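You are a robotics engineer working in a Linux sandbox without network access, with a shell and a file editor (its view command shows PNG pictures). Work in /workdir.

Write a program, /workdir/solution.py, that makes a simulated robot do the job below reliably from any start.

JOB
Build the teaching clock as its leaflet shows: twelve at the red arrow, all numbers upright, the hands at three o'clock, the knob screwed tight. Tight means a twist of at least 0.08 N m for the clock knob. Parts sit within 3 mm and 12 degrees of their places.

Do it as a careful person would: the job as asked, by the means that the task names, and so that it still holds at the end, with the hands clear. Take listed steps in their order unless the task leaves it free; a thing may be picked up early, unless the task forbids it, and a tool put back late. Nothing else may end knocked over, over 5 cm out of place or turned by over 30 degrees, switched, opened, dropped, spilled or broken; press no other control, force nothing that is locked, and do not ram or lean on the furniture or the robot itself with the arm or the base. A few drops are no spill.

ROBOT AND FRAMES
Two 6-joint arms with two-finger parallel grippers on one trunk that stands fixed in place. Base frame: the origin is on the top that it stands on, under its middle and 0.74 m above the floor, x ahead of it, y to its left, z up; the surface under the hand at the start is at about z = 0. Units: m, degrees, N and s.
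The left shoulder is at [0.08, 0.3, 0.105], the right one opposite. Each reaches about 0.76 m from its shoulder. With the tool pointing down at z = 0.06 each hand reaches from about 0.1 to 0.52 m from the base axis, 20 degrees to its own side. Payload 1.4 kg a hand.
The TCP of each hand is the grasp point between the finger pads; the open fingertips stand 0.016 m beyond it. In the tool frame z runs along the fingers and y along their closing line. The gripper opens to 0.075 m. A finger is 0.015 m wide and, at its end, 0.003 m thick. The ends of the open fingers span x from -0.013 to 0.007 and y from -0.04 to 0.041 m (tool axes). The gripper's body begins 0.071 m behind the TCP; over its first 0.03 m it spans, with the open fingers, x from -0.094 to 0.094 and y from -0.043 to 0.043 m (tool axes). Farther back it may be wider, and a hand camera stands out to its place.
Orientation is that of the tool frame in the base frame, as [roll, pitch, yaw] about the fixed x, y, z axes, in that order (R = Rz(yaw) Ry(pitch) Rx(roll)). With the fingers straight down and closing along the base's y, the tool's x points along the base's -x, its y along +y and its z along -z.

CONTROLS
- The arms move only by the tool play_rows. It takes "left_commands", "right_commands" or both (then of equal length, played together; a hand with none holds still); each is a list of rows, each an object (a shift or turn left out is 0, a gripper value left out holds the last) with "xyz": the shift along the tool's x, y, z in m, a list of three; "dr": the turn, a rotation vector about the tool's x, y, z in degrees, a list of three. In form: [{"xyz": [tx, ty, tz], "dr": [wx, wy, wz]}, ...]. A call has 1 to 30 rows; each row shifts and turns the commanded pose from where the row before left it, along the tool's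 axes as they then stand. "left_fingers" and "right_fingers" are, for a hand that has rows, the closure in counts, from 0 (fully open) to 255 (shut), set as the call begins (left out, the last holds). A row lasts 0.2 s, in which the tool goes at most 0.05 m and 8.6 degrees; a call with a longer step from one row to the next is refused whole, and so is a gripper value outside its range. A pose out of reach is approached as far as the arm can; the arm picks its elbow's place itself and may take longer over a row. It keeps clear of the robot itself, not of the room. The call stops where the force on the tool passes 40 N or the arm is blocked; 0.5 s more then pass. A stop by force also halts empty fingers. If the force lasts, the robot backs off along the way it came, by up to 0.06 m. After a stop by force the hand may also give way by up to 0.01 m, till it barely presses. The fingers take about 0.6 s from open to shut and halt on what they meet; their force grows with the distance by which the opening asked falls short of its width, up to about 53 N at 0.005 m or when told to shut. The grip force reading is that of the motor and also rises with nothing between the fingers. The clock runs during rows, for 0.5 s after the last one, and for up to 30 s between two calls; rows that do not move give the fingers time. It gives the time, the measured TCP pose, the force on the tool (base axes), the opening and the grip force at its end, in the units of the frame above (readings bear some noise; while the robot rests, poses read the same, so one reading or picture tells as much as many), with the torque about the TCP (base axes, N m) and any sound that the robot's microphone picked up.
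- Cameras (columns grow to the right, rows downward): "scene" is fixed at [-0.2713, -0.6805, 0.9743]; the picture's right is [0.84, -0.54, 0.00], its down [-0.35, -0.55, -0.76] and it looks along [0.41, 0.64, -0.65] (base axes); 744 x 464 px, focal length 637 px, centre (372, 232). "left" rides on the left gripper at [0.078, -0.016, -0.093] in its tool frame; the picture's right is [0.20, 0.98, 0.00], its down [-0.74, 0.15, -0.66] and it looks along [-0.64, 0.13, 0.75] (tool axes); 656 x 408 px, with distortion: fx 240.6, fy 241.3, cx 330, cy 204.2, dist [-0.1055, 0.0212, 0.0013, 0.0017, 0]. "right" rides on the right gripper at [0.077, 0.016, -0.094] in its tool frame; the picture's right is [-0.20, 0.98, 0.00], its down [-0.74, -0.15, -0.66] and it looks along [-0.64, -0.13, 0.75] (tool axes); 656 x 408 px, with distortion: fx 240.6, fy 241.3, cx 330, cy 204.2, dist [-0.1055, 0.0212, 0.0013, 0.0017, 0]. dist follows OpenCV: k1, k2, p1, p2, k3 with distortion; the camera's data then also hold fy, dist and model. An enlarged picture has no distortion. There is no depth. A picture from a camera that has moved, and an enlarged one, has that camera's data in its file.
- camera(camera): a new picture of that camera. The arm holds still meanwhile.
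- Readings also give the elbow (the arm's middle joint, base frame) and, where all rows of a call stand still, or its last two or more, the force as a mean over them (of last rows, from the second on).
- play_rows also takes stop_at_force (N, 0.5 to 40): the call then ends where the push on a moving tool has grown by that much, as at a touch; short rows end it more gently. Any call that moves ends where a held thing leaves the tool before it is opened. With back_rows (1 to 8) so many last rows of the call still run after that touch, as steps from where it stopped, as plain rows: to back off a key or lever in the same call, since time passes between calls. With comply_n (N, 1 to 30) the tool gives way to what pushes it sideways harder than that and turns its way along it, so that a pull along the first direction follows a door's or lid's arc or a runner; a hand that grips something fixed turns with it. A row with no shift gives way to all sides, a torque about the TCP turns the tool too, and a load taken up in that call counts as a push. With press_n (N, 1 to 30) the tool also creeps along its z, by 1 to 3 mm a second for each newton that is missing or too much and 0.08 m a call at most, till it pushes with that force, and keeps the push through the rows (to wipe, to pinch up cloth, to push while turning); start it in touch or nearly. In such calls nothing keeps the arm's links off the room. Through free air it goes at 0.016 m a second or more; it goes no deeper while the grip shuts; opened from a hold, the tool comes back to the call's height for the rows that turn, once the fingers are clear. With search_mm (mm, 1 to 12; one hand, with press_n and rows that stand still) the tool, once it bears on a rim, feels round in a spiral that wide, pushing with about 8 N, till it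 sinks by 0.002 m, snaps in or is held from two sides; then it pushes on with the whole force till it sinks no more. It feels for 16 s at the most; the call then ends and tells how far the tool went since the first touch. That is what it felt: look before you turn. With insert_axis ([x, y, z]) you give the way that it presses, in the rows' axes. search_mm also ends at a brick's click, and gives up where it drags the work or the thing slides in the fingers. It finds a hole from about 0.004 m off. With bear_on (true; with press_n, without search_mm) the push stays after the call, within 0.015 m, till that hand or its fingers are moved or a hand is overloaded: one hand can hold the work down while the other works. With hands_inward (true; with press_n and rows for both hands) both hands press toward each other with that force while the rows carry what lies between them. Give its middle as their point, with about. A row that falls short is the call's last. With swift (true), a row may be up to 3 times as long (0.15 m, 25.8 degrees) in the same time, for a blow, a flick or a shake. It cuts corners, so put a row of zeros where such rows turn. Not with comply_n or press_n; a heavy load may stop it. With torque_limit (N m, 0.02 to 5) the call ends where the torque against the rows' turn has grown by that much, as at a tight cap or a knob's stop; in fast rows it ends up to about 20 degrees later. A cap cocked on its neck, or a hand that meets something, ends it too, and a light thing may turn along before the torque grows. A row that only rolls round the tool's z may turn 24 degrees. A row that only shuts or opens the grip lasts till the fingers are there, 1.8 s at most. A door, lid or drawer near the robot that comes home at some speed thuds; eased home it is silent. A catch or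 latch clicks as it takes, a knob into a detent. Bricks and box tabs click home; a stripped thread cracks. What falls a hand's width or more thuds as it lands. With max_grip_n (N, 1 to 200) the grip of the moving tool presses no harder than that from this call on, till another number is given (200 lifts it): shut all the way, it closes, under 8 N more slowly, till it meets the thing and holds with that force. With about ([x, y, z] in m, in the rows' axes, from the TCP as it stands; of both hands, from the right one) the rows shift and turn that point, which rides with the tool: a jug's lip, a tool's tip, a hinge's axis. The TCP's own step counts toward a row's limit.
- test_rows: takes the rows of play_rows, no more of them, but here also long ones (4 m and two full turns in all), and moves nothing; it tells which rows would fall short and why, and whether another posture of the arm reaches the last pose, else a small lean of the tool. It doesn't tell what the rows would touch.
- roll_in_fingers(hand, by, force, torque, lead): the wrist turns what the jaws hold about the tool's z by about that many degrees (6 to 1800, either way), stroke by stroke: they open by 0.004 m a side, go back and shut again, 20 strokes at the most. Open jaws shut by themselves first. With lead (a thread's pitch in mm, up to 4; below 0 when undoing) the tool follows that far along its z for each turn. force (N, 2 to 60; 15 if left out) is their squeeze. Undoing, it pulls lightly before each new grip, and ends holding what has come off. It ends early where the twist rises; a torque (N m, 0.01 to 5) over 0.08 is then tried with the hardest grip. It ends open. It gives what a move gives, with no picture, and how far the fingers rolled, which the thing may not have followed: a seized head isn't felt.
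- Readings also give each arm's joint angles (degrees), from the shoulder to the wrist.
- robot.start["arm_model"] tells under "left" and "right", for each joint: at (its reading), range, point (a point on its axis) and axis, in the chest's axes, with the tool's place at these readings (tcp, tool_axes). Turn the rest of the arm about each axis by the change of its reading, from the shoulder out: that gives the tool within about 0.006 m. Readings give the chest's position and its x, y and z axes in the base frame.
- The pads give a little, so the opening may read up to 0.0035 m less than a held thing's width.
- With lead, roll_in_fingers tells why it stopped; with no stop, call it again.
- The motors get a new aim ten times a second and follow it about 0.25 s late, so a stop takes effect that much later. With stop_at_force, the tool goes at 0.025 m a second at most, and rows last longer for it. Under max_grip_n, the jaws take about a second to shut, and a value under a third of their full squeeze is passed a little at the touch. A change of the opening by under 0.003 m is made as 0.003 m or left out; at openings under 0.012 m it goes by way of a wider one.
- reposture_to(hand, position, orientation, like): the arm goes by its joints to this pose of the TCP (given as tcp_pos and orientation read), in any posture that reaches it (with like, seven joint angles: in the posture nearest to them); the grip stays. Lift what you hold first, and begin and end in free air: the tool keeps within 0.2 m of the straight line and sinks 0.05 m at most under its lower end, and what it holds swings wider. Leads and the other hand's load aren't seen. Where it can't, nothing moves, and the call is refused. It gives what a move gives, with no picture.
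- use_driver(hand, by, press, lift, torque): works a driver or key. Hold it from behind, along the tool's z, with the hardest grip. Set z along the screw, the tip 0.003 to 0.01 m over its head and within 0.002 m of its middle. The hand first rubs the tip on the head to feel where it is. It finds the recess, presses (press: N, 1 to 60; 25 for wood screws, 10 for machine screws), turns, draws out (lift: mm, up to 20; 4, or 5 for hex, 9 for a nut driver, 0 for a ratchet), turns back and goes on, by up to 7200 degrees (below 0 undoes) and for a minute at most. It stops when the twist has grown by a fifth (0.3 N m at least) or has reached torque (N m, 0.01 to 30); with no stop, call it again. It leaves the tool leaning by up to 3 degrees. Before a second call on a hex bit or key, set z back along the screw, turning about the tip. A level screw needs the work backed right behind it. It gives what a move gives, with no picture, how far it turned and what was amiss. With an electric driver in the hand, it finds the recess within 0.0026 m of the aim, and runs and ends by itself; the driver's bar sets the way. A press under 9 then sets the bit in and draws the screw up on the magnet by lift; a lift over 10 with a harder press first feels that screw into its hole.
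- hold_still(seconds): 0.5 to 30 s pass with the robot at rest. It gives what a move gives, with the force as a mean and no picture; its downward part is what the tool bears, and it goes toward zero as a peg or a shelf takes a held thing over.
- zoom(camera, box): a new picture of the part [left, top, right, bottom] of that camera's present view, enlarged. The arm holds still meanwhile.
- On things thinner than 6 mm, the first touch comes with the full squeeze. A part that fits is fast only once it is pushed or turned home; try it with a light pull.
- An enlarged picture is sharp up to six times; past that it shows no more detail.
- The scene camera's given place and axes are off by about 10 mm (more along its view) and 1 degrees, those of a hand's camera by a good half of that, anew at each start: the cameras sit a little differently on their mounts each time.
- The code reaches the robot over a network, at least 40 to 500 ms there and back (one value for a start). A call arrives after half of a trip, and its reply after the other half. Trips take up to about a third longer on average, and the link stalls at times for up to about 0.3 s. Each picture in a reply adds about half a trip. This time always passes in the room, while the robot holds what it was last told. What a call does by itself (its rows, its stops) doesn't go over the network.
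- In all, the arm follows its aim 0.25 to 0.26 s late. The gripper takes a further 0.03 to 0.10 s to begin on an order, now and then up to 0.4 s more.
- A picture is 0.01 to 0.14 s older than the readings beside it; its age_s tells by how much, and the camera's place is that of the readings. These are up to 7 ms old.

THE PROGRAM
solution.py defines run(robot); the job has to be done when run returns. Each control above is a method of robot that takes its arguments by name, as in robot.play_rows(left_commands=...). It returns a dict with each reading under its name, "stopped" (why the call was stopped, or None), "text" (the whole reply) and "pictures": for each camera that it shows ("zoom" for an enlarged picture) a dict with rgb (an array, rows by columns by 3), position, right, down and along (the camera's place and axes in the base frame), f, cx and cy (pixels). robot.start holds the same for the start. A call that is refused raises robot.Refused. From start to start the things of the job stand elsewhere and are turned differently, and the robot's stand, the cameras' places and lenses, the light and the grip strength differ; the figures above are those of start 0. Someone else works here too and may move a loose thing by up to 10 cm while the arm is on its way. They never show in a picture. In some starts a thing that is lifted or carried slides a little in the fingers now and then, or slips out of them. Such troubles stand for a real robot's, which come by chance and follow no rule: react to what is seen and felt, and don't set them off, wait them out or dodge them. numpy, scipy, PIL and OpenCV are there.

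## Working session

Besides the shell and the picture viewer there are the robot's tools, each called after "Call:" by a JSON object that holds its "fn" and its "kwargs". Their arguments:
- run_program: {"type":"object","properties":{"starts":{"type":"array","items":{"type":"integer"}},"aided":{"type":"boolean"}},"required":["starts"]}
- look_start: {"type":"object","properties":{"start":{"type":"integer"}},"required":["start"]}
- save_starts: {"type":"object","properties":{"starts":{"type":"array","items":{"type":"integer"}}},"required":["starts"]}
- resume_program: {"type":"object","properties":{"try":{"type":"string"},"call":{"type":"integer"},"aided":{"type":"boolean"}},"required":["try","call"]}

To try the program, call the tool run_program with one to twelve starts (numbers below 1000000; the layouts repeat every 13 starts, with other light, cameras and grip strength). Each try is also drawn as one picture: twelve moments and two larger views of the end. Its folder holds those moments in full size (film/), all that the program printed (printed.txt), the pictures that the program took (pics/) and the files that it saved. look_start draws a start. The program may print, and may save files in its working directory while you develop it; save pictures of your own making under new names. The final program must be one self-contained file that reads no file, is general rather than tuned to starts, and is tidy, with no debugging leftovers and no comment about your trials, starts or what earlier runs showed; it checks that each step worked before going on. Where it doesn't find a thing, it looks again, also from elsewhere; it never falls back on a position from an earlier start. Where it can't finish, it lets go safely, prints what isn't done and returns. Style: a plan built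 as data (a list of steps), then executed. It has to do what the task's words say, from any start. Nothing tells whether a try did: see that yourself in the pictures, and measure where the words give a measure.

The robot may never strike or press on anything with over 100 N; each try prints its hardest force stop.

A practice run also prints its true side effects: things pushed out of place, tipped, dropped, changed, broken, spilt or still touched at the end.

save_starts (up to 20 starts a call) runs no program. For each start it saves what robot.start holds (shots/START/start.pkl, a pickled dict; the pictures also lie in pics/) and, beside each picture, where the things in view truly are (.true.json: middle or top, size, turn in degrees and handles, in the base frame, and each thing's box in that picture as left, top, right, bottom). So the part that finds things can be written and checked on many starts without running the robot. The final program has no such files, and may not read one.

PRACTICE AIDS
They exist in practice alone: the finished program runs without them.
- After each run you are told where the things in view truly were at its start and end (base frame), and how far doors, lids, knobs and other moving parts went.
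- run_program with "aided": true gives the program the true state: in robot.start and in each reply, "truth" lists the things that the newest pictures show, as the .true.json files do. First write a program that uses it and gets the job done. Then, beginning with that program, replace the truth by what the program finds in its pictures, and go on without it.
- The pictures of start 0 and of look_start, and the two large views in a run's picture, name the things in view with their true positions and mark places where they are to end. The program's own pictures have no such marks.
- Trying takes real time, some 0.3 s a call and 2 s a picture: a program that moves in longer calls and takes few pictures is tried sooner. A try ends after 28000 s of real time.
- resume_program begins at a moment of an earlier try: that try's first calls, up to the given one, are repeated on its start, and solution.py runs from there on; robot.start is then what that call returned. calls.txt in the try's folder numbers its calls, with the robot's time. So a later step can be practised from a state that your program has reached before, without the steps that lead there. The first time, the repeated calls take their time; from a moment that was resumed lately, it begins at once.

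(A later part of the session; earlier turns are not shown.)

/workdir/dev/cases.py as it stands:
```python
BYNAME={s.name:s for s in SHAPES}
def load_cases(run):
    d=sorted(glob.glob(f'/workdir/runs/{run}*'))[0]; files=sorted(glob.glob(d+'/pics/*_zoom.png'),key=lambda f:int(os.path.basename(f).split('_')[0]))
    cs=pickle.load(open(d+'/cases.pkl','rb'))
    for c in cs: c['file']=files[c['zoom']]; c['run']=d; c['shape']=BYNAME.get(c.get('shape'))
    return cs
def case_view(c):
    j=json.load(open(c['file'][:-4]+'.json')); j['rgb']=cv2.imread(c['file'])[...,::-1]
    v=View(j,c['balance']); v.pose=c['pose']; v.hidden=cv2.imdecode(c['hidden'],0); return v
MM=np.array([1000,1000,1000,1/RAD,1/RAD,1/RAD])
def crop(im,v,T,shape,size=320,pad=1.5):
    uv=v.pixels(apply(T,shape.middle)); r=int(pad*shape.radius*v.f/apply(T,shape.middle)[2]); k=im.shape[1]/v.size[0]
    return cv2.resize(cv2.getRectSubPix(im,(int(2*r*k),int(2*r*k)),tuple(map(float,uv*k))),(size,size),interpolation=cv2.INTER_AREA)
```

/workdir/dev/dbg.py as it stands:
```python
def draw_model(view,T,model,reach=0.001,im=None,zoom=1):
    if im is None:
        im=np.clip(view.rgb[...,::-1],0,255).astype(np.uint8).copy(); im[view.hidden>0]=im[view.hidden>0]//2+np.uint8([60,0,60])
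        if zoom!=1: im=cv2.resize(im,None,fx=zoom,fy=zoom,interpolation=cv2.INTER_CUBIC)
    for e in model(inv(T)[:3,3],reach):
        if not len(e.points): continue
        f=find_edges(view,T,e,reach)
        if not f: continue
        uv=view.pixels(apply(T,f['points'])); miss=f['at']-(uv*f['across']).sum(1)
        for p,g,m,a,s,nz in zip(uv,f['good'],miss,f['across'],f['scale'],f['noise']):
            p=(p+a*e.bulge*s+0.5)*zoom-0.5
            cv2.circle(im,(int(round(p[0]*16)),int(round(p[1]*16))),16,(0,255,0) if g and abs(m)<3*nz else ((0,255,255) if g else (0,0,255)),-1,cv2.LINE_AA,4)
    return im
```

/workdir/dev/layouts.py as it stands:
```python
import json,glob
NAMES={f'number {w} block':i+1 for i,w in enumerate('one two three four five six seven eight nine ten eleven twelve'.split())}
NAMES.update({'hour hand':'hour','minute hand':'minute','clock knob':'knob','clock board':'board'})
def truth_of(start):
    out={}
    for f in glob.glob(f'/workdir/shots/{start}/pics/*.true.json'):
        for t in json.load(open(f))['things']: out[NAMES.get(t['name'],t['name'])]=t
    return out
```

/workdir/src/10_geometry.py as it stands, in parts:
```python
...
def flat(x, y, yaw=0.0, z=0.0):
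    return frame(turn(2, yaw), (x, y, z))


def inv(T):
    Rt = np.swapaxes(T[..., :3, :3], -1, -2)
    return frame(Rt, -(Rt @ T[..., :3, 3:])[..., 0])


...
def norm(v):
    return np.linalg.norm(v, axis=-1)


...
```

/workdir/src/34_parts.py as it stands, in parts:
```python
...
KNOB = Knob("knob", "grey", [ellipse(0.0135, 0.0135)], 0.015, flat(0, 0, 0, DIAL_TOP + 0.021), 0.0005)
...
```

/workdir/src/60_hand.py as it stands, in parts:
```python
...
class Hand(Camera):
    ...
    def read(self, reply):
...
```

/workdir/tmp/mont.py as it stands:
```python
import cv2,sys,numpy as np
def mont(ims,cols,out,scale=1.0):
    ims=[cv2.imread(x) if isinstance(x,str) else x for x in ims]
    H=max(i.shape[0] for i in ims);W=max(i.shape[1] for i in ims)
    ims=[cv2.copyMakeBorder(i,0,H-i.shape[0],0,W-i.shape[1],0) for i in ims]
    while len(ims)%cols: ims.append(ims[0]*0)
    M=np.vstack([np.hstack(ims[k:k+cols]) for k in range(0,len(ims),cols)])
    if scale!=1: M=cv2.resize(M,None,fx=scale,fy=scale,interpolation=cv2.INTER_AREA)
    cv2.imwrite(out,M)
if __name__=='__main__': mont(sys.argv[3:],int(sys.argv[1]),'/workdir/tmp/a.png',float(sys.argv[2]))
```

```bash
cd /workdir; cat src/30_vision.py src/65_planner.py
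```

```text
# ---------------------------------------------------------------------------
# Pictures, colours and edges
# ---------------------------------------------------------------------------

TINTS = {
    "grey": (0.0, 0.0), "wood": (0.168, 0.101), "red": (0.40, 0.012), "orange": (0.333, 0.122),
    "yellow": (0.23, 0.244), "green": (-0.152, 0.217), "blue": (-0.216, -0.2),
    "purple": (0.006, -0.204),
}


def tint(rgb):
    """Colour without its brightness, as a point in the hue plane."""
    r, g, b = np.moveaxis(rgb, -1, 0)
    return np.stack([r - (g + b) / 2, 0.866 * (g - b)], -1) / (r + g + b + 6)[..., None]


def likeness(tints, colour):
    """From 0 to 1: how much the tints look like that paint, in light or in shade."""
    aim = np.array(TINTS[colour])
    size = norm(aim)
    along = tints @ aim / size ** 2
    hue = abs(np.arctan2(tints[..., 1] * aim[0] - tints[..., 0] * aim[1], tints @ aim)) / RAD
    if colour == "wood":
        return np.clip((along - 0.35) / 0.3, 0, 1) * np.clip((12 - hue) / 4, 0, 1)
    least, spread = {"orange": (0.52, 11), "yellow": (0.45, 11), "red": (0.35, 13)}.get(colour, (0.3, 28))
    return np.clip((along - least) / 0.25, 0, 1) * np.clip((spread - hue) / (0.4 * spread), 0, 1)


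class View:
    """An undistorted picture, with the camera's pose as well as it is known."""

    def __init__(self, picture, balance=(1, 1, 1)):
        self.rgb = picture["rgb"].astype(np.float32) * np.float32(balance)
        self.f = picture["f"]
        self.centre = np.array([picture["cx"], picture["cy"]]) - 0.5
        self.size = np.array(self.rgb.shape[1::-1])
        axes = np.array([picture["right"], picture["down"], picture["along"]]).T
        self.given = frame(Rotation.from_matrix(axes).as_matrix(), picture["position"])
        self.pose = self.given
        self.hidden = np.zeros(self.rgb.shape[:2], np.uint8)
        self.slope_maps = {}

    def pixels(self, local):
        return self.centre + self.f * local[..., :2] / np.maximum(local[..., 2:], 1e-3)

    def project(self, points):
        return self.pixels(apply(inv(self.pose), points))

    def rays(self, uv):
        return lift((np.asarray(uv) - self.centre) / self.f, 1.0) @ self.pose[:3, :3].T

    def ground(self, uv, z):
        """Where the rays through these pixels meet the level z."""
        rays, eye = self.rays(uv), self.pose[:3, 3]
        return eye + rays * ((z - eye[2]) / np.minimum(rays[..., 2], -1e-3))[..., None]

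    def inside(self, uv, border=0):
        return ((uv >= border) & (uv <= self.size - 1 - border)).all(-1)

    def visible(self, uv):
        return self.inside(uv) & (self.read(uv, self.hidden) == 0)

    def read(self, uv, image=None):
        image = self.rgb if image is None else image
        count = uv.size // 2
        grid = np.zeros((count // 1024 + 1, 1024, 2), np.float32)
        grid.reshape(-1, 2)[:count] = np.clip(uv, -1e4, 1e4).reshape(-1, 2)
        values = cv2.remap(image, grid, None, cv2.INTER_LINEAR, borderMode=cv2.BORDER_REPLICATE)
        return values.reshape((-1,) + image.shape[2:])[:count].reshape(uv.shape[:-1] + image.shape[2:])

    def hide(self, points):
        """Marks the picture as covered by the convex body with these corners."""
        local = apply(inv(self.pose), points)
        if local[:, 2].min() > 0.005:
            hull = cv2.convexHull(np.round(self.pixels(local)).astype(np.int32))
            cv2.fillConvexPoly(self.hidden, hull, 255)

    def hide_balls(self, spheres):
        local = apply(inv(self.pose), spheres[:, :3])
        ring = heading(np.arange(12) * np.pi / 6)
        for centre, radius in zip(local, spheres[:, 3]):
            if centre[2] > radius + 0.005:
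                sideways = np.linalg.svd(centre[None])[2][1:]
                outline = self.pixels(centre + 1.05 * radius * ring @ sideways)
                cv2.fillConvexPoly(self.hidden, np.round(outline).astype(np.int32), 255)

    def slopes(self, blur):
        """How strongly, and which way round, the colours change at each pixel."""
        key = round(blur)
        if key not in self.slope_maps:
            smooth = cv2.GaussianBlur(any_change(self.rgb), (0, 0), max(key, 1))
            down, right = np.gradient(smooth * 2.5 * max(key, 1), axis=(0, 1))
            change = np.stack([(right ** 2 - down ** 2).sum(2), 2 * (right * down).sum(2)], -1)
            self.slope_maps[key] = np.float32(change * (self.hidden == 0)[..., None])
        return self.slope_maps[key]

    def scale(self, point):
        """Pixels a metre at that point."""
        return self.f / apply(inv(self.pose), point)[..., 2]


class Edges:
    """Points on a thing's edges, in its own frame, all of one look.

    contrast maps colours to a value that is high inside, or to channels that may change either
    way; accept judges the colours found inside and outside; a line is a dark stroke; bulge is
    the radius of a rounded edge, and blur how vague its place is.
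    """

    def __init__(self, points, outward, along, contrast, accept=None, weight=1.0, line=False, bulge=0.0, blur=1e-4):
        self.points, self.outward, self.along = points, outward, along
        self.contrast, self.accept = contrast, accept
        self.weight, self.line, self.bulge, self.blur = weight, line, bulge, blur


def level_edges(points, normals, z, *look, **more):
    outward = lift(normals, 0.0)
    return Edges(lift(points, z), outward, np.cross((0, 0, 1), outward), *look, **more)


def find_edges(view, T, edges, reach):
    """Looks across each edge for where it truly lies; T is the thing in the camera's frame."""
    local = apply(T, edges.points)
    uv = view.pixels(local)
    along = unit(view.pixels(local + 1e-4 * edges.along @ T[:3, :3].T) - uv)
    across = along[:, ::-1] * (1, -1)
    outward = view.pixels(local + 1e-4 * edges.outward @ T[:3, :3].T) - uv
    across *= np.where((across * outward).sum(1) < 0, -1, 1)[:, None]
    scale = view.f / np.maximum(local[:, 2], 0.01)
    swell = edges.bulge * scale
    seen = (local[:, 2] > 0.02) & view.inside(uv, 5) & view.visible(uv + across * swell[:, None])
    if not seen.any():
        return None
    uv, along, across, scale, swell = uv[seen], along[seen], across[seen], scale[seen], swell[seen]
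    pitch = np.maximum(np.maximum(reach * scale / 14, 0.00012 * scale), 0.7)
    half = int(np.clip(np.ceil((reach * scale / pitch).max()), 2, 14))
    steps = np.arange(-half - 5, half + 6)
    line = uv[:, None] + across[:, None] * (swell[:, None] + pitch[:, None] * steps)[..., None]
    colours = sum(view.read(line + along[:, None] * (k * pitch)[:, None, None]) for k in (-1.2, 0, 1.2)) / 3
    value = edges.contrast(colours)
    kernel = [1, 1, 0, -1, -2, -1, 0, 1, 1] if edges.line else [1, 1, 0.7, 0, -0.7, -1, -1]
    response = ndimage.correlate1d(value, np.array(kernel) / 2.7, axis=1)[:, 5:-5]
    if response.ndim == 3:
        response = np.log1p(norm(response))
    best = np.argmax(response * (1 - 0.4 * (steps[5:-5] / half) ** 2), 1)
    rows = np.arange(len(uv))
    window = best[:, None] + np.arange(11)
    near = colours[rows[:, None], window]
    inner, outer = near[:, :2].mean(1), near[:, -2:].mean(1)
    if edges.line:
        depth = np.maximum((inner + outer).sum(1)[:, None] / 2 - near[:, 1:-1].sum(2), 0) ** 2
        fine = depth @ np.arange(-4, 5) / (depth.sum(1) + 1e-6)
    else:
        step = inner - outer
        share = ((near[:, 2:-2] - outer[:, None]) * step[:, None]).sum(2) / ((step ** 2).sum(1)[:, None] + 1e-6)
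        fine = np.clip(share, -0.3, 1.3).sum(1) - 3.5
    offset = pitch * (steps[5 + best] + fine)
    good = (response[rows, best] > 0.3) & (abs(fine) < 2) & view.visible(line[rows[:, None], window]).all(1)
    if edges.accept:
        good &= edges.accept(inner, outer)
    return {"points": edges.points[seen], "across": across, "scale": scale, "good": good,
            "at": (uv * across).sum(1) + offset, "weight": np.full(len(uv), edges.weight),
            "noise": np.maximum(0.4, edges.blur * scale)}


class Fit:
    """A thing's pose in the camera's frame, with its information matrix and its support."""

    def __init__(self, pose, information, support, count, scatter):
        self.pose, self.information = pose, information
        self.support, self.count, self.scatter = support, count, scatter


def fit_pose(view, model, T, reaches, prior=None, worth=40):
    """Pulls the model's edges onto those in the picture.

    T is the thing in the camera's frame; prior(T) gives further residuals, in units of
    their own uncertainty; all edge points together count as worth independent ones.
    """
    probes = nudge(np.eye(6) * 1e-5)
    for reach in reaches:
        found = [find_edges(view, T, e, reach) for e in model(inv(T)[:3, 3], reach) if len(e.points)]
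        found = [f for f in found if f]
        if not found:
            return None
        data = {key: np.concatenate([f[key] for f in found]) for key in found[0]}
        expected = data["weight"].sum()
        if data["good"].sum() < 12:
            return None
        data = {key: values[data["good"]] for key, values in data.items()}
        noise = data["noise"]
        limit = np.maximum(0.8 * reach * data["scale"], 3 * noise)
        trust = data["weight"] * min(1.0, worth / data["weight"].sum()) / np.maximum(noise, limit / 8) ** 2

        def misses(pose):
            return (view.pixels(apply(pose, data["points"])) * data["across"]).sum(1) - data["at"]

        for attempt in range(5):
            miss = misses(T)
            J = np.stack([misses(T @ p) - miss for p in probes], 1) / 1e-5
            cut = np.maximum(limit * (1.6 - 0.25 * attempt), 3 * noise)
            w = trust * np.maximum(1 - (miss / cut) ** 2, 0) ** 2
            information = J.T @ (w[:, None] * J)
            H, g = information + np.diag([1e2] * 3 + [1.0] * 3), J.T @ (w * miss)
            if prior:
                extra = prior(T)
                K = np.stack([prior(T @ p) - extra for p in probes], 1) / 1e-5
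                H, g = H + K.T @ K, g + K.T @ extra
            T = T @ nudge(-np.linalg.solve(H, g))
    miss = misses(T)
    close = abs(miss) < 3 * noise
    scatter = np.sqrt(np.mean((miss[close] / data["scale"][close]) ** 2)) if close.any() else 1.0
    return Fit(T, information, data["weight"][close].sum() / expected, int(close.sum()), scatter)


def near_pose(expected, shift, angle):
    """A prior that holds a pose near the expected one (tolerances along its own axes)."""
    back = inv(expected)
    tolerance = np.concatenate([np.broadcast_to(shift, 3), np.broadcast_to(angle, 3)])
    return lambda T: step_of(back @ T) / tolerance


def brightness(colours):
    """Log brightness, scaled so that a clear step is about 1."""
    return np.log(colours.sum(-1) + 20) / 0.35


def any_change(colours):
    return np.log(colours + 15) / 0.25


def is_plain(colours):
    return norm(tint(colours)) < 0.08


def is_wood(colours):
    return likeness(tint(colours), "wood") > 0.5


# ---------------------------------------------------------------------------
# The board in a picture
# ---------------------------------------------------------------------------

def woodness(colours):
    return np.clip(tint(colours) @ TINTS["wood"] / norm(TINTS["wood"]) ** 2, 0, 1.2)


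def board_model(empty):
    """Edges of the board, with the pockets of the numbers in empty."""
    def paper(inner, outer):
        return is_plain(inner) & is_plain(outer)

    def ticks(radius, directions):
        return level_edges(radius * directions, directions[:, ::-1] * (1, -1), DIAL_TOP,
                           lambda c: 2 * brightness(c), paper, line=True, weight=2.0)

    around = heading(np.arange(180) * 2 * RAD)
    minutes = heading(np.arange(60) * 6 * RAD)
    hours = np.delete(minutes[::5], 3, 0)
    dial = level_edges(DIAL_RADIUS * around, around, DIAL_TOP, lambda c: -woodness(c),
                       lambda a, b: is_plain(a) & is_wood(b) & (a.sum(1) > b.sum(1)))
    arrow = level_edges(*samples(ARROW, 0.002, 0.002), DIAL_TOP, lambda c: likeness(tint(c), "red"),
                        lambda a, b: is_plain(b))
    fixed = [dial, arrow, ticks(0.0595, hours), ticks(0.061, hours)]
    walls, facing = np.zeros((0, 2)), np.zeros((0, 2))
    for number in empty:
        points, normals = samples(grown(OUTLINES[BLOCK_SHAPES[number - 1]], POCKET_PLAY), 0.004, 0.002)
        walls, facing = np.vstack([walls, points + pocket_centre(number)]), np.vstack([facing, normals])

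    def model(eye, reach):
        away = ((eye[:2] - BOARD_RADIUS * around) * around).sum(1) < 0
        rim = level_edges(BOARD_RADIUS * around, around, np.where(away, BOARD_TOP - BOARD_BEVEL, BOARD_BEVEL),
                          woodness, lambda a, b: is_wood(a) & is_plain(b), weight=0.4)
        shown = ((walls - eye[:2]) * facing).sum(1) > 0.2 * eye[2]
        pockets = level_edges(walls[shown], facing[shown], BOARD_TOP - BOARD_BEVEL, lambda c: -2 * brightness(c),
                              lambda a, b: is_wood(a) & is_wood(b), weight=0.6)
        return fixed + [rim, pockets] + ([ticks(0.0642, minutes)] if reach < 0.0025 else [])
    return model


# ---------------------------------------------------------------------------
# Paths that touch nothing
# ---------------------------------------------------------------------------

SAFE = np.array([0.03, 0.02, 0.02, 0.08])  # to the room, to the robot itself, to low things, to the table
WIDENING = np.array([0.05, 0.05, 0.25, 0.4])  # how these gaps grow along the way out of a tight place
JOINT_COST = np.array([1.5, 1.3, 1.0, 0.6, 0.6, 0.5])


def load_balls(shape):
    """Balls that fill a part, in its own frame."""
    radius = min(shape.height / 2, 0.006)
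    rim = shape.rim[::5] - (radius - shape.rounding) * shape.normals[::5]
    return lift(np.vstack([lift(rim, z) for z in {radius, shape.height - radius}]), radius + 0.001)


class Space:
    """The free space of one arm, as things stand."""

    def __init__(self, hand, other, room, solids, opening, load):
        self.hand, self.room, self.solids, self.opening, self.load = hand, room, solids, opening, load
        self.other = np.vstack(other.body(other.q, FULL_OPENING)[:2]) + (0, 0, 0, 0.025)
        self.fixed = np.vstack([MAST_BALLS[:12], FEET_BALLS, self.other[0] - (0, 0, 0, 0.025)]) + (0, 0, 0, 0.004)

    def gaps(self, q, ignore_other=False):
        """Least distances to the room, to the robot itself, to low things and to the table."""
        valid, q = np.isfinite(q).all(-1), np.nan_to_num(q)
        arm, grip, tool = self.hand.body(q, self.opening)
        every = np.concatenate([arm[..., 2:, :], grip, placed(tool, self.load)], -2)
        as_read = placed(forward(self.hand.name, q) @ inv(tool), grip)
        robot = self.fixed if ignore_other else np.vstack([self.fixed, self.other])
        to_robot = np.min([gaps(every, robot).min(-1), gaps(as_read, GUARD_BALLS).min(-1),
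                           gaps(grip, arm[..., :9, :]).min(-1)], 0)
        height, bulk = every[..., 2] - every[..., 3], arm.shape[-2] - 2 + HAND_BULK
        to_things = np.full(height.shape, 0.05)
        to_things[height < 0.11] = solid_gaps(every[height < 0.11], self.solids)
        to_things[..., :bulk] = np.minimum(to_things[..., :bulk], height[..., :bulk]) - 0.004
        to_room = np.minimum(self.room.gaps(every[..., :8, :], leaning=True).min(-1),
                             self.room.gaps(every[..., 8:, :]).min(-1))
        found = np.stack([to_room, to_robot, to_things.min(-1), height.min(-1)], -1)
        return np.where(valid[..., None], found, -1.0)

    def is_free(self, q, share=1.0):
        return usable(q) & (self.gaps(q) > share * SAFE).all(-1)

    def waypoints(self, q):
        """Postures above this one and drawn in toward the arm's foot."""
        hand = self.hand
        T = hand.real(q)
        inward = unit(lift((mount_of(hand.name) - T[:3, 3])[:2], 0))
        moves = [(0, 0.03), (0, 0.06), (0.03, 0.04), (0.08, 0.06), (0.15, 0.08), (0.08, 0.0), (-0.06, 0.05)]
        near = hand.solve(np.array([shifted(T, *(back * inward + (0, 0, up))) for back, up in moves]))
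        raised = q + RAD * np.array([(0, -10, 0, 0, 0, 0), (0, -15, 0, 15, 0, 0), (0, -30, 15, 5, 0, 0)])
        drawn = np.array([(q[0], shoulder * RAD, elbow * RAD, 80 * RAD, np.pi / 2, q[5])
                          for shoulder, elbow in ((-15, 105), (5, 75))])
        return np.vstack([near, raised, drawn])

    def path(self, start, goal, random):
        """Corners of a free joint path, or None. Near its ends it may be as tight as they are."""
        ends = np.array([start, goal])
        end_gaps = self.gaps(ends) - 0.002
        end_points = forward(self.hand.name, ends)[:, :3, 3]

        def clear(q, share):
            away = norm(forward(self.hand.name, q)[:, None, :3, 3] - end_points)
            allowed = end_gaps + np.maximum(away - 0.01, 0)[..., None] * WIDENING
            return (self.gaps(q) >= np.minimum(allowed.min(1), share * SAFE)).all(-1)

        extra = np.vstack([self.waypoints(start), self.waypoints(goal)])
        for share, count in ((1.0, 0), (1.0, 60), (0.5, 200)):
            nodes = np.vstack([extra, travel_postures(random, count, ends)])
            nodes = nodes[usable(nodes)]
            nodes = np.vstack([ends, nodes[clear(nodes, share)]])
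            cost = (abs(nodes[:, None] - nodes) * JOINT_COST).max(-1) + 0.15
            checked = set()
            for _ in range(150):
                before = dijkstra(cost, indices=1, return_predecessors=True)[1]
                if before[0] < 0:
                    break
                route = [0]
                while route[-1] != 1:
                    route.append(before[route[-1]])
                for a, b in zip(route, route[1:]):
                    if (a, b) not in checked and not clear(joint_path(nodes[[a, b]], 2 * RAD), share).all():
                        cost[a, b] = cost[b, a] = np.inf
                        break
                    checked.add((a, b))
                else:
                    return nodes[route]
        return None


def travel_postures(random, count, ends):
    """Random postures with the hand high and pointing more or less down."""
    low, high = ends.min(0), ends.max(0)
    q = random.uniform((low[0] - 0.5, -0.6, 0.8, 0.6, 1.2, low[5] - 0.5),
                       (high[0] + 0.5, 0.9, 2.3, 1.5, 1.95, high[5] + 0.5), (count, 6))
    return q[abs(q[:, 1:4].sum(1) - 2.8) < 0.7]
```

```bash
cd /workdir; awk -F'[][]' '$2>=1395 && $2<=1470' runs/041_start66/trace.txt | grep -v "follow\|see_board\|glide" | cut -c1-230 | head -60; cat dev/lib.py; cat tmp/show.py; ls runs/041_start66 runs/041_start66/pics | head -30
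```

```text
[1396] see_load sup 0.78 held [-0.5  0.2 19.5 15.9 15.6 90.9] open 24.7
[1396] sight_seat [-0.2  0.4 -0.6  0.2 -0.   6.1] F [1.4, -0.2, 4.0]
[1399] see_seated minute hand [-0.4  0.6  0.4 -8.2 -0.9  6.3]
[1399] STEP put the knob in its place clock 1974.9 cpu 218.98
[1399] PICK knob left width 27.0 cost 0.0 tilt 0 lean 0
[1402] note knob err [-0.   2.6  0.6] yaw -15 tilt 0 0 z 0.01
[1404] note knob err [0.2 2.3 0.3] yaw -7 tilt 0 0 z 0.01
[1407] see_load sup 0.78 held [-0.5  0.3 21.9 -0.1  0.  91. ] open 25.5
[1411] DROPPED knob [366.  448.7  88.7]
[1411] TROUBLE the left arm does not get there: dropped
[1413] look left
[1415] recognise grey [35.3 47. ] None
[1416] identify left missing ['knob'] strangers [('grey', [61.0, 43.0]), ('grey', [56.0, 3.0]), ('grey', [76.0, 35.0]), ('grey', [44.0, 20.0]), ('orange', [-7.0, 20.0]), ('orange', [-6.0, -23.0]), ('blue', [32.0, -26.0]), ('red', 
[1418] look left
[1419] recognise grey [35.1 46.5] None
[1420] recognise grey [15.4 41.6] None
[1420] identify left missing ['knob'] strangers [('grey', [61.0, 43.0]), ('grey', [56.0, 3.0]), ('grey', [76.0, 35.0]), ('grey', [44.0, 20.0]), ('orange', [-7.0, 20.0]), ('orange', [-6.0, -23.0]), ('blue', [32.0, -26.0]), ('red', 
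[1422] look scene
[1423] recognise grey [55.9  2.9] None
[1425] recognise grey [57.8 22.4] None
[1427] recognise grey [35.4 46.8] ('knob', 1.6, 0.6)
[1427] note knob err [ 0.9  4.8 -6.4] yaw 46 tilt 0 90 z 0.01
[1428] identify scene missing [] strangers [('grey', [61.0, 43.0]), ('grey', [56.0, 3.0]), ('grey', [76.0, 35.0]), ('grey', [44.0, 20.0]), ('orange', [-7.0, 20.0]), ('orange', [-6.0, -23.0]), ('blue', [32.0, -26.0]), ('red', [28.0
[1428] PICK knob left width 27.0 cost 0.0 tilt 0 lean 0
[1431] recognise grey [35.1 46.8] None
[1431] see_part knob LOST
[1433] look left
[1434] recognise grey [35.1 46.3] None
[1434] identify left missing ['knob'] strangers [('grey', [61.0, 43.0]), ('grey', [56.0, 3.0]), ('grey', [76.0, 35.0]), ('grey', [44.0, 20.0]), ('orange', [-7.0, 20.0]), ('orange', [-6.0, -23.0]), ('blue', [32.0, -26.0]), ('red', 
[1435] look left
[1436] recognise grey [35.1 46.3] None
[1436] identify left missing ['knob'] strangers [('grey', [61.0, 43.0]), ('grey', [56.0, 3.0]), ('grey', [76.0, 35.0]), ('grey', [44.0, 20.0]), ('orange', [-7.0, 20.0]), ('orange', [-6.0, -23.0]), ('blue', [32.0, -26.0]), ('red', 
[1438] look scene
[1439] recognise grey [55.9  2.9] None
[1440] recognise grey [83.6 36.1] None
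[1442] recognise grey [57.8 22.4] None
[1444] recognise grey [35.4 46.8] None
[1445] identify scene missing ['knob'] strangers [('grey', [61.0, 43.0]), ('grey', [56.0, 3.0]), ('grey', [76.0, 35.0]), ('grey', [44.0, 20.0]), ('orange', [-7.0, 20.0]), ('orange', [-6.0, -23.0]), ('blue', [32.0, -26.0]), ('red',
[1447] look left
[1447] identify left missing ['knob'] strangers [('grey', [61.0, 43.0]), ('grey', [56.0, 3.0]), ('grey', [76.0, 35.0]), ('grey', [44.0, 20.0]), ('orange', [-7.0, 20.0]), ('orange', [-6.0, -23.0]), ('blue', [32.0, -26.0]), ('red', 
[1449] look left
[1450] recognise grey [55.9  3. ] None
[1450] identify left missing ['knob'] strangers [('grey', [61.0, 43.0]), ('grey', [56.0, 3.0]), ('grey', [76.0, 35.0]), ('grey', [44.0, 20.0]), ('orange', [-7.0, 20.0]), ('orange', [-6.0, -23.0]), ('blue', [32.0, -26.0]), ('red', 
[1452] look left
[1453] recognise grey [55.9  2.9] None
[1454] identify left missing ['knob'] strangers [('grey', [61.0, 43.0]), ('grey', [56.0, 3.0]), ('grey', [76.0, 35.0]), ('grey', [44.0, 20.0]), ('orange', [-7.0, 20.0]), ('orange', [-6.0, -23.0]), ('blue', [32.0, -26.0]), ('red', 
[1457] look left
[1457] identify left missing ['knob'] strangers [('grey', [61.0, 43.0]), ('grey', [56.0, 3.0]), ('grey', [76.0, 35.0]), ('grey', [44.0, 20.0]), ('orange', [-7.0, 20.0]), ('orange', [-6.0, -23.0]), ('blue', [32.0, -26.0]), ('red', 
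[1459] look left
[1459] identify left missing ['knob'] strangers [('grey', [61.0, 43.0]), ('grey', [56.0, 3.0]), ('grey', [76.0, 35.0]), ('grey', [44.0, 20.0]), ('orange', [-7.0, 20.0]), ('orange', [-6.0, -23.0]), ('blue', [32.0, -26.0]), ('red', 
[1461] look left
[1462] recognise grey [58.2 74.2] None
[1463] recognise grey [57.4 62.9] None
[1463] identify left missing ['knob'] strangers [('grey', [61.0, 43.0]), ('grey', [56.0, 3.0]), ('grey', [76.0, 35.0]), ('grey', [44.0, 20.0]), ('orange', [-7.0, 20.0]), ('orange', [-6.0, -23.0]), ('blue', [32.0, -26.0]), ('red', 
[1465] look left
[1466] recognise grey [60.6 42.5] None
[1467] recognise grey [28.4 57.4] None
[1467] identify left missing ['knob'] strangers [('grey', [61.0, 43.0]), ('grey', [56.0, 3.0]), ('grey', [76.0, 35.0]), ('grey', [44.0, 20.0]), ('orange', [-7.0, 20.0]), ('orange', [-6.0, -23.0]), ('blue', [32.0, -26.0]), ('red', 
[1469] look left
[1469] identify left missing ['knob'] strangers [('grey', [61.0, 43.0]), ('grey', [56.0, 3.0]), ('grey', [76.0, 35.0]), ('grey', [44.0, 20.0]), ('orange', [-7.0, 20.0]), ('orange', [-6.0, -23.0]), ('blue', [32.0, -26.0]), ('red', 
import glob,pickle,sys,json,time,os
for f in sorted(glob.glob('/workdir/src/*.py')): exec(compile(open(f).read(),f,'exec'))
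sys.path.insert(0,'/workdir/tmp')
from mont import mont
np.set_printoptions(suppress=True,linewidth=200,precision=3)
def rpose(r,h): return frame(Rotation.from_euler('xyz',r[h+'_orientation'],degrees=True).as_matrix(), r[h+'_tcp_pos'])
exec(open('/workdir/dev/dbg.py').read())
exec(open('/workdir/dev/layouts.py').read())
def undist(p,k=1.0):
    if 'dist' not in p: return p
    K=np.array([[p['f'],0,p['cx']-.5],[0,p['fy'],p['cy']-.5],[0,0,1]]); K2=K.copy(); K2[1,1]=K2[0,0]=p['f']*k
    q=dict(p); q['rgb']=cv2.undistort(p['rgb'],K,p['dist'],None,K2); q['f']=p['f']*k; del q['dist']; return q
from scipy.optimize import least_squares
exec(open('/workdir/dev/cases.py').read())
import sys
exec(open('/workdir/dev/lib.py').read())
run=sys.argv[1]; ns=list(map(int,sys.argv[2:])); cs=load_cases(run); fs=[]
for n in ns:
    for c in cs:
        if c['n']==n and c['file'] not in fs: fs.append(c['file'])
mont([cv2.resize(cv2.imread(f),(492,306)) for f in fs],min(3,len(fs)),'/workdir/tmp/a.png')
runs/041_start66:
calls.txt
cases.pkl
film
film.png
log.pkl
pics
printed.txt
room.pkl
solution.py
trace.txt

runs/041_start66/pics:
000_left.json
000_left.png
000_right.json
000_right.png
000_scene.json
000_scene.png
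001_zoom.json
001_zoom.png
002_zoom.json
002_zoom.png
003_zoom.json
003_zoom.png
006_zoom.json
006_zoom.png
007_zoom.json
007_zoom.png
008_zoom.json
```

```bash
cd /workdir; cat dev/cases.py dev/dbg.py; python tmp/show.py 041_start66 1402 1404 1407 1415 1419 1427 1431 1434 1436
```

```text
BYNAME={s.name:s for s in SHAPES}
def load_cases(run):
    d=sorted(glob.glob(f'/workdir/runs/{run}*'))[0]; files=sorted(glob.glob(d+'/pics/*_zoom.png'),key=lambda f:int(os.path.basename(f).split('_')[0]))
    cs=pickle.load(open(d+'/cases.pkl','rb'))
    for c in cs: c['file']=files[c['zoom']]; c['run']=d; c['shape']=BYNAME.get(c.get('shape'))
    return cs
def case_view(c):
    j=json.load(open(c['file'][:-4]+'.json')); j['rgb']=cv2.imread(c['file'])[...,::-1]
    v=View(j,c['balance']); v.pose=c['pose']; v.hidden=cv2.imdecode(c['hidden'],0); return v
MM=np.array([1000,1000,1000,1/RAD,1/RAD,1/RAD])
def crop(im,v,T,shape,size=320,pad=1.5):
    uv=v.pixels(apply(T,shape.middle)); r=int(pad*shape.radius*v.f/apply(T,shape.middle)[2]); k=im.shape[1]/v.size[0]
    return cv2.resize(cv2.getRectSubPix(im,(int(2*r*k),int(2*r*k)),tuple(map(float,uv*k))),(size,size),interpolation=cv2.INTER_AREA)
def draw_model(view,T,model,reach=0.001,im=None,zoom=1):
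    if im is None:
        im=np.clip(view.rgb[...,::-1],0,255).astype(np.uint8).copy(); im[view.hidden>0]=im[view.hidden>0]//2+np.uint8([60,0,60])
        if zoom!=1: im=cv2.resize(im,None,fx=zoom,fy=zoom,interpolation=cv2.INTER_CUBIC)
    for e in model(inv(T)[:3,3],reach):
        if not len(e.points): continue
        f=find_edges(view,T,e,reach)
        if not f: continue
        uv=view.pixels(apply(T,f['points'])); miss=f['at']-(uv*f['across']).sum(1)
        for p,g,m,a,s,nz in zip(uv,f['good'],miss,f['across'],f['scale'],f['noise']):
            p=(p+a*e.bulge*s+0.5)*zoom-0.5
            cv2.circle(im,(int(round(p[0]*16)),int(round(p[1]*16))),16,(0,255,0) if g and abs(m)<3*nz else ((0,255,255) if g else (0,0,255)),-1,cv2.LINE_AA,4)
    return im
```

View /workdir/tmp/a.png

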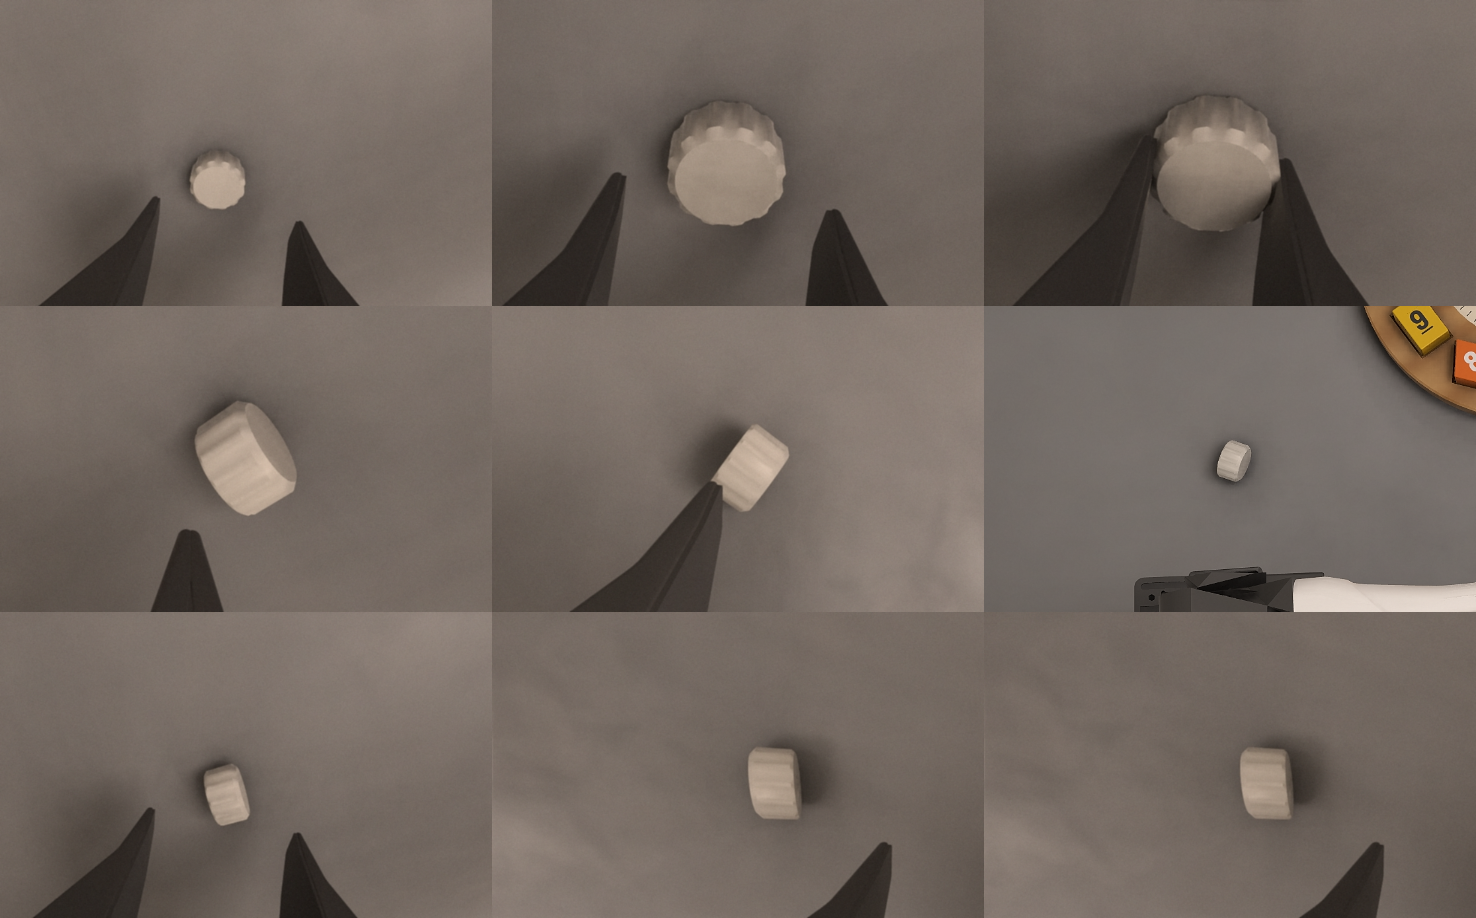

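```bash
cd /workdir; cat dev/resume.py dev/replay.py dev/build.py dev/sub.py; cat src/60_hand.py
```

```text
def restore(robot,path):
    global REC
    st=pickle.load(open(path,'rb')); now=robot.start
    REC=Recorder(robot); REC.start=st['start']
    w=Builder(REC); w.calibration.mean=st['mean']; w.calibration.spread=st['spread']; w.board_known=True; w.caution=0
    for h,g,m,a,b in zip(w.hands,st['grips'],st['mounts'],st['aims'],st['bal']):
        h.read(now); h.grip=g; h.mount=m; h.aim=a; h.balance=b; h.fingers_known=True
    return w,st
"""python -i style helper: replay(run, upto) runs that try's own solution.py on its logged replies."""
import pickle,glob,types,sys,os,numpy as np
from PIL import Image
class Halt(BaseException): pass
class Player:
    class Refused(Exception): pass
    def __init__(s,d,upto):
        s.d=d; s.start,s.log=pickle.load(open(d+'/log.pkl','rb')); s.n=0; s.z=0; s.upto=upto
        s.pics=sorted(glob.glob(d+'/pics/*_zoom.png'),key=lambda f:int(os.path.basename(f).split('_')[0]))
    def __getattr__(s,name):
        def call(**k):
            if s.n>=s.upto: raise Halt
            n,kk,r=s.log[s.n]; s.n+=1
            assert n==name,(s.n,n,name)
            if n=='zoom':
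                assert abs(np.array(kk['box'])-k['box']).max()<=2,(s.n,kk,k)
                r=dict(r); r['pictures']={'zoom':dict(r['pictures']['zoom'],rgb=np.array(Image.open(s.pics[s.z]).convert('RGB')))}; s.z+=1
            return r
        return call
def replay(run,upto,source=None):
    d='/workdir/runs/'+run; m=types.ModuleType('m'); exec(compile(open(source or d+'/solution.py').read(),'sol','exec'),m.__dict__)
    cwd=os.getcwd(); os.makedirs('/tmp/replay',exist_ok=True); os.chdir('/tmp/replay')
    try: m.run(Player(d,upto))
    except Halt: pass
    os.chdir(cwd)
    return m,m.BUILDER
import glob,sys
s=''.join(open(f).read() for f in sorted(glob.glob('/workdir/src/*.py')))
for f in sys.argv[1:]: s+='\n\n'+open(f).read()
compile(s,'solution.py','exec'); open('/workdir/solution.py','w').write(s); print(len(s.splitlines()),'lines')
def sub(p,a,b):
    import glob
    p=glob.glob(f'/workdir/src/{p}*.py')[0] if '/' not in p else p
    s=open(p).read(); assert s.count(a)>=1,(p,a); open(p,'w').write(s.replace(a,b))
def between(p,a,b,new):
    import glob
    p=glob.glob(f'/workdir/src/{p}*.py')[0] if '/' not in p else p
    s=open(p).read(); i=s.index(a); j=s.index(b,i+1) if b else len(s); open(p,'w').write(s[:i]+new+s[j:])


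# ---------------------------------------------------------------------------
# One arm with its gripper and camera
# ---------------------------------------------------------------------------

ROW_SHIFT, ROW_TURN, MAX_ROWS = 0.04, 7.5 * RAD, 30
JOINT_MARGIN = 3 * RAD
MIN_BEND = 22 * RAD
TOUCH = 18  # the force at which a careful move ends
TRAIL_GAIN = 0.2  # the share of the arm's trailing that the next move makes up for


class Trouble(Exception):
    """A step did not go as planned."""


def usable(q):
    return (joint_margin(q) > JOINT_MARGIN) & (q[..., 2] > MIN_BEND)


def between(a, b, count):
    return a + (b - a) * np.linspace(0, 1, count + 1)[:, None]


def joint_path(corners, pitch=RAD):
    legs = [between(a, b, int(abs(b - a).max() / pitch) + 1)[1:] for a, b in zip(corners, corners[1:])]
    return np.vstack([corners[0]] + legs)


def straight(start, end, count=24):
    """Poses along the straight line between two poses."""
    share = np.linspace(0, 1, count + 1)[:, None]
    turned = Rotation.from_rotvec(share * rotvec(end[:3, :3] @ start[:3, :3].T)).as_matrix()
    return frame(turned @ start[:3, :3], between(start[:3, 3], end[:3, 3], count))


def rows_between(poses):
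    return [{"xyz": step[:3].tolist(), "dr": (step[3:] / RAD).tolist()}
            for step in step_of(inv(poses[:-1]) @ poses[1:])]


def rows_through(poses, pace):
    """Rows that lead along the poses, each at most pace times the longest allowed."""
    steps = step_of(inv(poses[:-1]) @ poses[1:])
    effort = np.maximum(norm(steps[:, :3]) / ROW_SHIFT, norm(steps[:, 3:]) / ROW_TURN) / pace
    spent = np.concatenate([[0], np.cumsum(effort + 1e-9)])
    marks = np.interp(np.linspace(0, spent[-1], int(spent[-1]) + 2), spent, np.arange(len(poses)))
    index = np.minimum(marks.astype(int), len(steps) - 1)
    return rows_between(poses[index] @ nudge(steps[index] * (marks - index)[:, None]))


class Camera:
    """Takes enlarged pictures of given places and keeps their colours true."""

    def __init__(self, robot, name, calibration):
        self.robot, self.name, self.calibration = robot, name, calibration
        self.lens = robot.start["pictures"][name]
        self.balance = np.ones(3)
        self.calibrated = False

    def raw_pixels(self, local):
        x = local[..., :2] / np.maximum(local[..., 2:], 0.01)
        k1, k2 = self.lens.get("dist", (0, 0))[:2]
        r2 = np.minimum((x ** 2).sum(-1, keepdims=True), 4)
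        return self.lens["f"] * x * (1 + k1 * r2 + k2 * r2 ** 2) + (self.lens["cx"], self.lens["cy"])

    def in_sight(self, local, border=0.0):
        size = np.array(self.lens["rgb"].shape[1::-1])
        return (abs(self.raw_pixels(local) / size - 0.5) < 0.5 - border).all(-1) & (local[..., 2] > 0.03)

    def snap(self, points=None):
        size = np.array(self.lens["rgb"].shape[1::-1])
        middle, share = size / 2, 1.0
        if points is not None:
            uv = np.clip(self.raw_pixels(apply(inv(self.eye), points)), 0, size)
            middle, share = (uv.min(0) + uv.max(0)) / 2, np.clip((np.ptp(uv, axis=0) / size).max(), 1 / 6, 1)
        half = share * size / 2
        middle = np.clip(middle, half, size - half)
        reply = self.robot.zoom(camera=self.name, box=[int(round(v)) for v in (*(middle - half), *(middle + half))])
        view = View(reply["pictures"]["zoom"], self.balance)
        view.camera = self
        self.place(view)
        return view


class SceneCamera(Camera):
    def __init__(self, robot, calibration):
        super().__init__(robot, "scene", calibration)
        self.given = View(self.lens).given
        self.grip = np.eye(4)

    @property
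    def doubt(self):
        """By what angle its rays may be off."""
        return 0.005 if self.calibrated else 0.018

    @property
    def eye(self):
        return self.given @ nudge(self.calibration.errors("scene"))

    def anchor_pose(self, view, state=None):
        return self.given @ nudge(self.calibration.errors("scene", state))

    def place(self, view):
        view.pose = self.eye


class Hand(Camera):
    def __init__(self, robot, side, calibration):
        super().__init__(robot, side, calibration)
        self.read(robot.start)
        self.aim = self.reading
        self.mount = inv(self.reading) @ View(self.lens).given
        self.lens_offsets = {}  # equations for them, one set for each reading that was followed by a picture
        self.grip = inv(self.mount)
        self.fingers_known = False
        self.parked = False
        self.load = None

    def read(self, reply):
        self.reply = reply
        angles = Rotation.from_euler("xyz", reply[f"{self.name}_orientation"], degrees=True)
        self.reading = frame(angles.as_matrix(), reply[f"{self.name}_tcp_pos"])
        self.q = inverse(self.name, self.reading)
        if np.isnan(self.q).any():
            self.q = np.delete(reply[f"{self.name}_joint angles"], 2) * RAD
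        self.opening = reply[f"{self.name}_grip_width"]

    def real(self, q):
        return true_tool(self.name, q, self.calibration.errors(self.name))

    def solve(self, T):
        return readings_for(self.name, T, self.calibration.errors(self.name))

    def is_near(self, q):
        return norm((self.pose - self.real(q))[:3, 3]) <= 0.01

    def turret_toward(self, point):
        x, y, _ = point - mount_of(self.name)
        return -SIDES[self.name] * np.arctan2(y, x)

    @property
    def pose(self):
        return self.real(self.q)

    @property
    def doubt(self):
        return 0.015 if self.calibrated else 0.08

    @property
    def eye(self):
        return self.pose @ inv(self.grip)

    def anchor_pose(self, view, state=None):
        return true_tool(self.name, view.q, self.calibration.errors(self.name, state))

    def reading_for(self, given):
        """The reading that goes with a picture's given pose, which is offset from it on the tool and in the base."""
        equations = np.hstack([self.reading[:3, :3], np.eye(3), (given - self.reading)[:3, 3:]])
        self.lens_offsets.setdefault(self.reply["clock"], equations)
        rows = np.vstack([0.2 * np.eye(7)[3:6], *self.lens_offsets.values()])
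        weights = np.ones((len(rows), 1))
        for _ in range(6):
            offsets = np.linalg.lstsq(weights * rows[:, :6], weights * rows[:, 6:], rcond=None)[0]
            weights = 1 / np.maximum(abs(rows[:, :6] @ offsets - rows[:, 6:]) / 3e-4, 1)
        return shifted(given, *-offsets[3:, 0]) @ inv(frame(self.mount[:3, :3], offsets[:3, 0]))

    def place(self, view):
        if not hasattr(view, "q"):
            q = inverse(self.name, self.reading_for(view.given))
            view.q = self.q = self.q if np.isnan(q).any() else q
            view.opening = self.opening
        view.pose = self.real(view.q) @ inv(self.grip)

    def snap(self, points=None):
        """Takes the picture again as long as the arm has not come to rest."""
        for _ in range(4):
            before = self.pose
            view = super().snap(points)
            if norm((self.pose - before)[:3, 3]) < 0.002:
                break
        return view

    def body(self, q, opening=None):
        """Balls of the arm's links, and of the gripper, at readings q."""
        errors = self.calibration.errors(self.name)
        frames = [foot_error(self.name, errors) @ T for T in links(self.name, bent(q, errors))]
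        arm = np.concatenate([placed(T, local) for T, local in zip(frames, LINK_BALLS)], -2)
        tool = frames[-1] @ nudge(errors[15:])
        return arm, placed(tool, hand_balls(self.opening if opening is None else opening)), tool

    def play(self, rows, opening=None, **options):
        """Plays the rows and tells why they were cut short, if they were."""
        self.parked = False
        if opening is not None:
            options[f"{self.name}_fingers"] = int(round(255 * (1 - np.clip(opening / FULL_OPENING, 0, 1))))
        for first in range(0, len(rows), MAX_ROWS):
            part = rows[first:first + MAX_ROWS]
            self.read(self.robot.play_rows(**{f"{self.name}_commands": part}, **options))
            if self.reply["stopped"] or "out of reach" in self.reply["text"]:
                self.aim = self.reading
                return self.reply["stopped"] or "out of reach"
            for row in part:
                self.aim = self.aim @ nudge(np.concatenate([row["xyz"], np.multiply(row["dr"], RAD)]))
        self.aim = self.aim @ nudge(TRAIL_GAIN * step_of(inv(self.aim) @ self.reading))
        return None

    def wait(self, count, **options):
        return self.play([{"xyz": [0, 0, 0], "dr": [0, 0, 0]}] * count, **options)

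    def tap(self, shift):
        """Eases off what the tool bears on, aims aside by the shift, and lowers the tool by it."""
        level = shifted(self.aim, *shift[:2], self.reading[2, 3] - self.aim[2, 3])
        eased, lowered = shifted(level, dz=0.005), shifted(level, dz=shift[2])
        if not self.play(rows_through(straight(self.aim, eased), 0.15)):
            if not self.play(rows_through(straight(eased, lowered), 0.06), stop_at_force=TOUCH):
                self.aim = lowered

    def poses_along(self, corners):
        poses = forward(self.name, joint_path(corners))
        poses[0] = self.aim
        return poses

    def accepts(self, corners):
        """Whether the robot itself finds nothing against the joint lines through the corners."""
        poses = self.poses_along(corners)
        rows = rows_between(poses[np.linspace(0, len(poses) - 1, MAX_ROWS + 1).astype(int)])
        return "fall short" not in self.robot.test_rows(**{f"{self.name}_commands": rows})["text"]

    def follow(self, corners, pace=1.0, **options):
        """Goes by joint lines through the corners."""
        return self.play(rows_through(self.poses_along(corners), pace), **options)

    def glide(self, poses, pace, **options):
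        """Moves in straight lines through these true poses."""
        marks = [self.aim]
        for T in poses:
            q = self.solve(T)
            marks.append(forward(self.name, q) if joint_margin(q) > 0 else self.reading @ inv(self.pose) @ T)
        rows = [row for a, b in zip(marks, marks[1:]) for row in rows_through(straight(a, b), pace)]
        return self.play(rows, **options)

    def rise(self, height, **options):
        return self.glide([shifted(self.pose, dz=height)], 0.4, **options)

    def reach(self, T, tolerance, pace=0.4, **options):
        """Moves straight to T until the readings show the tool there."""
        for _ in range(3):
            stopped = self.glide([T], pace, **options)
            if stopped:
                raise Trouble(f"the {self.name} arm was stopped: {stopped}")
            miss = step_of(inv(self.pose) @ T)
            if norm(miss[:3]) < tolerance and norm(miss[3:]) < 15 * tolerance:
                return
        if norm(miss[:3]) > tolerance + 0.004:
            raise Trouble(f"the {self.name} hand does not get to its goal")
```

```bash
cd /workdir; cat > tmp/kn1.py <<'E'
exec(open('/workdir/dev/lib.py').read())
cs=[c for c in load_cases('041_start66') if c['kind']=='recognise' and c['colour']=='grey' and norm(c['middle'][:2]-(0.352,0.465))<0.03 and c['n']>1411]
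print(len(cs))
ims=[]
for c in cs:
    v=case_view(c); im=cv2.imread(c['file'])
    ims.append(crop(im,v,inv(v.pose)@flat(*c['middle'][:2],0,0.005),KNOB,200,1.6)); cv2.putText(ims[-1],str(c['n']),(3,15),0,0.5,(255,255,255))
mont(ims[:35],7,'/workdir/tmp/a.png')
E
python tmp/kn1.py
```

```text
35
```

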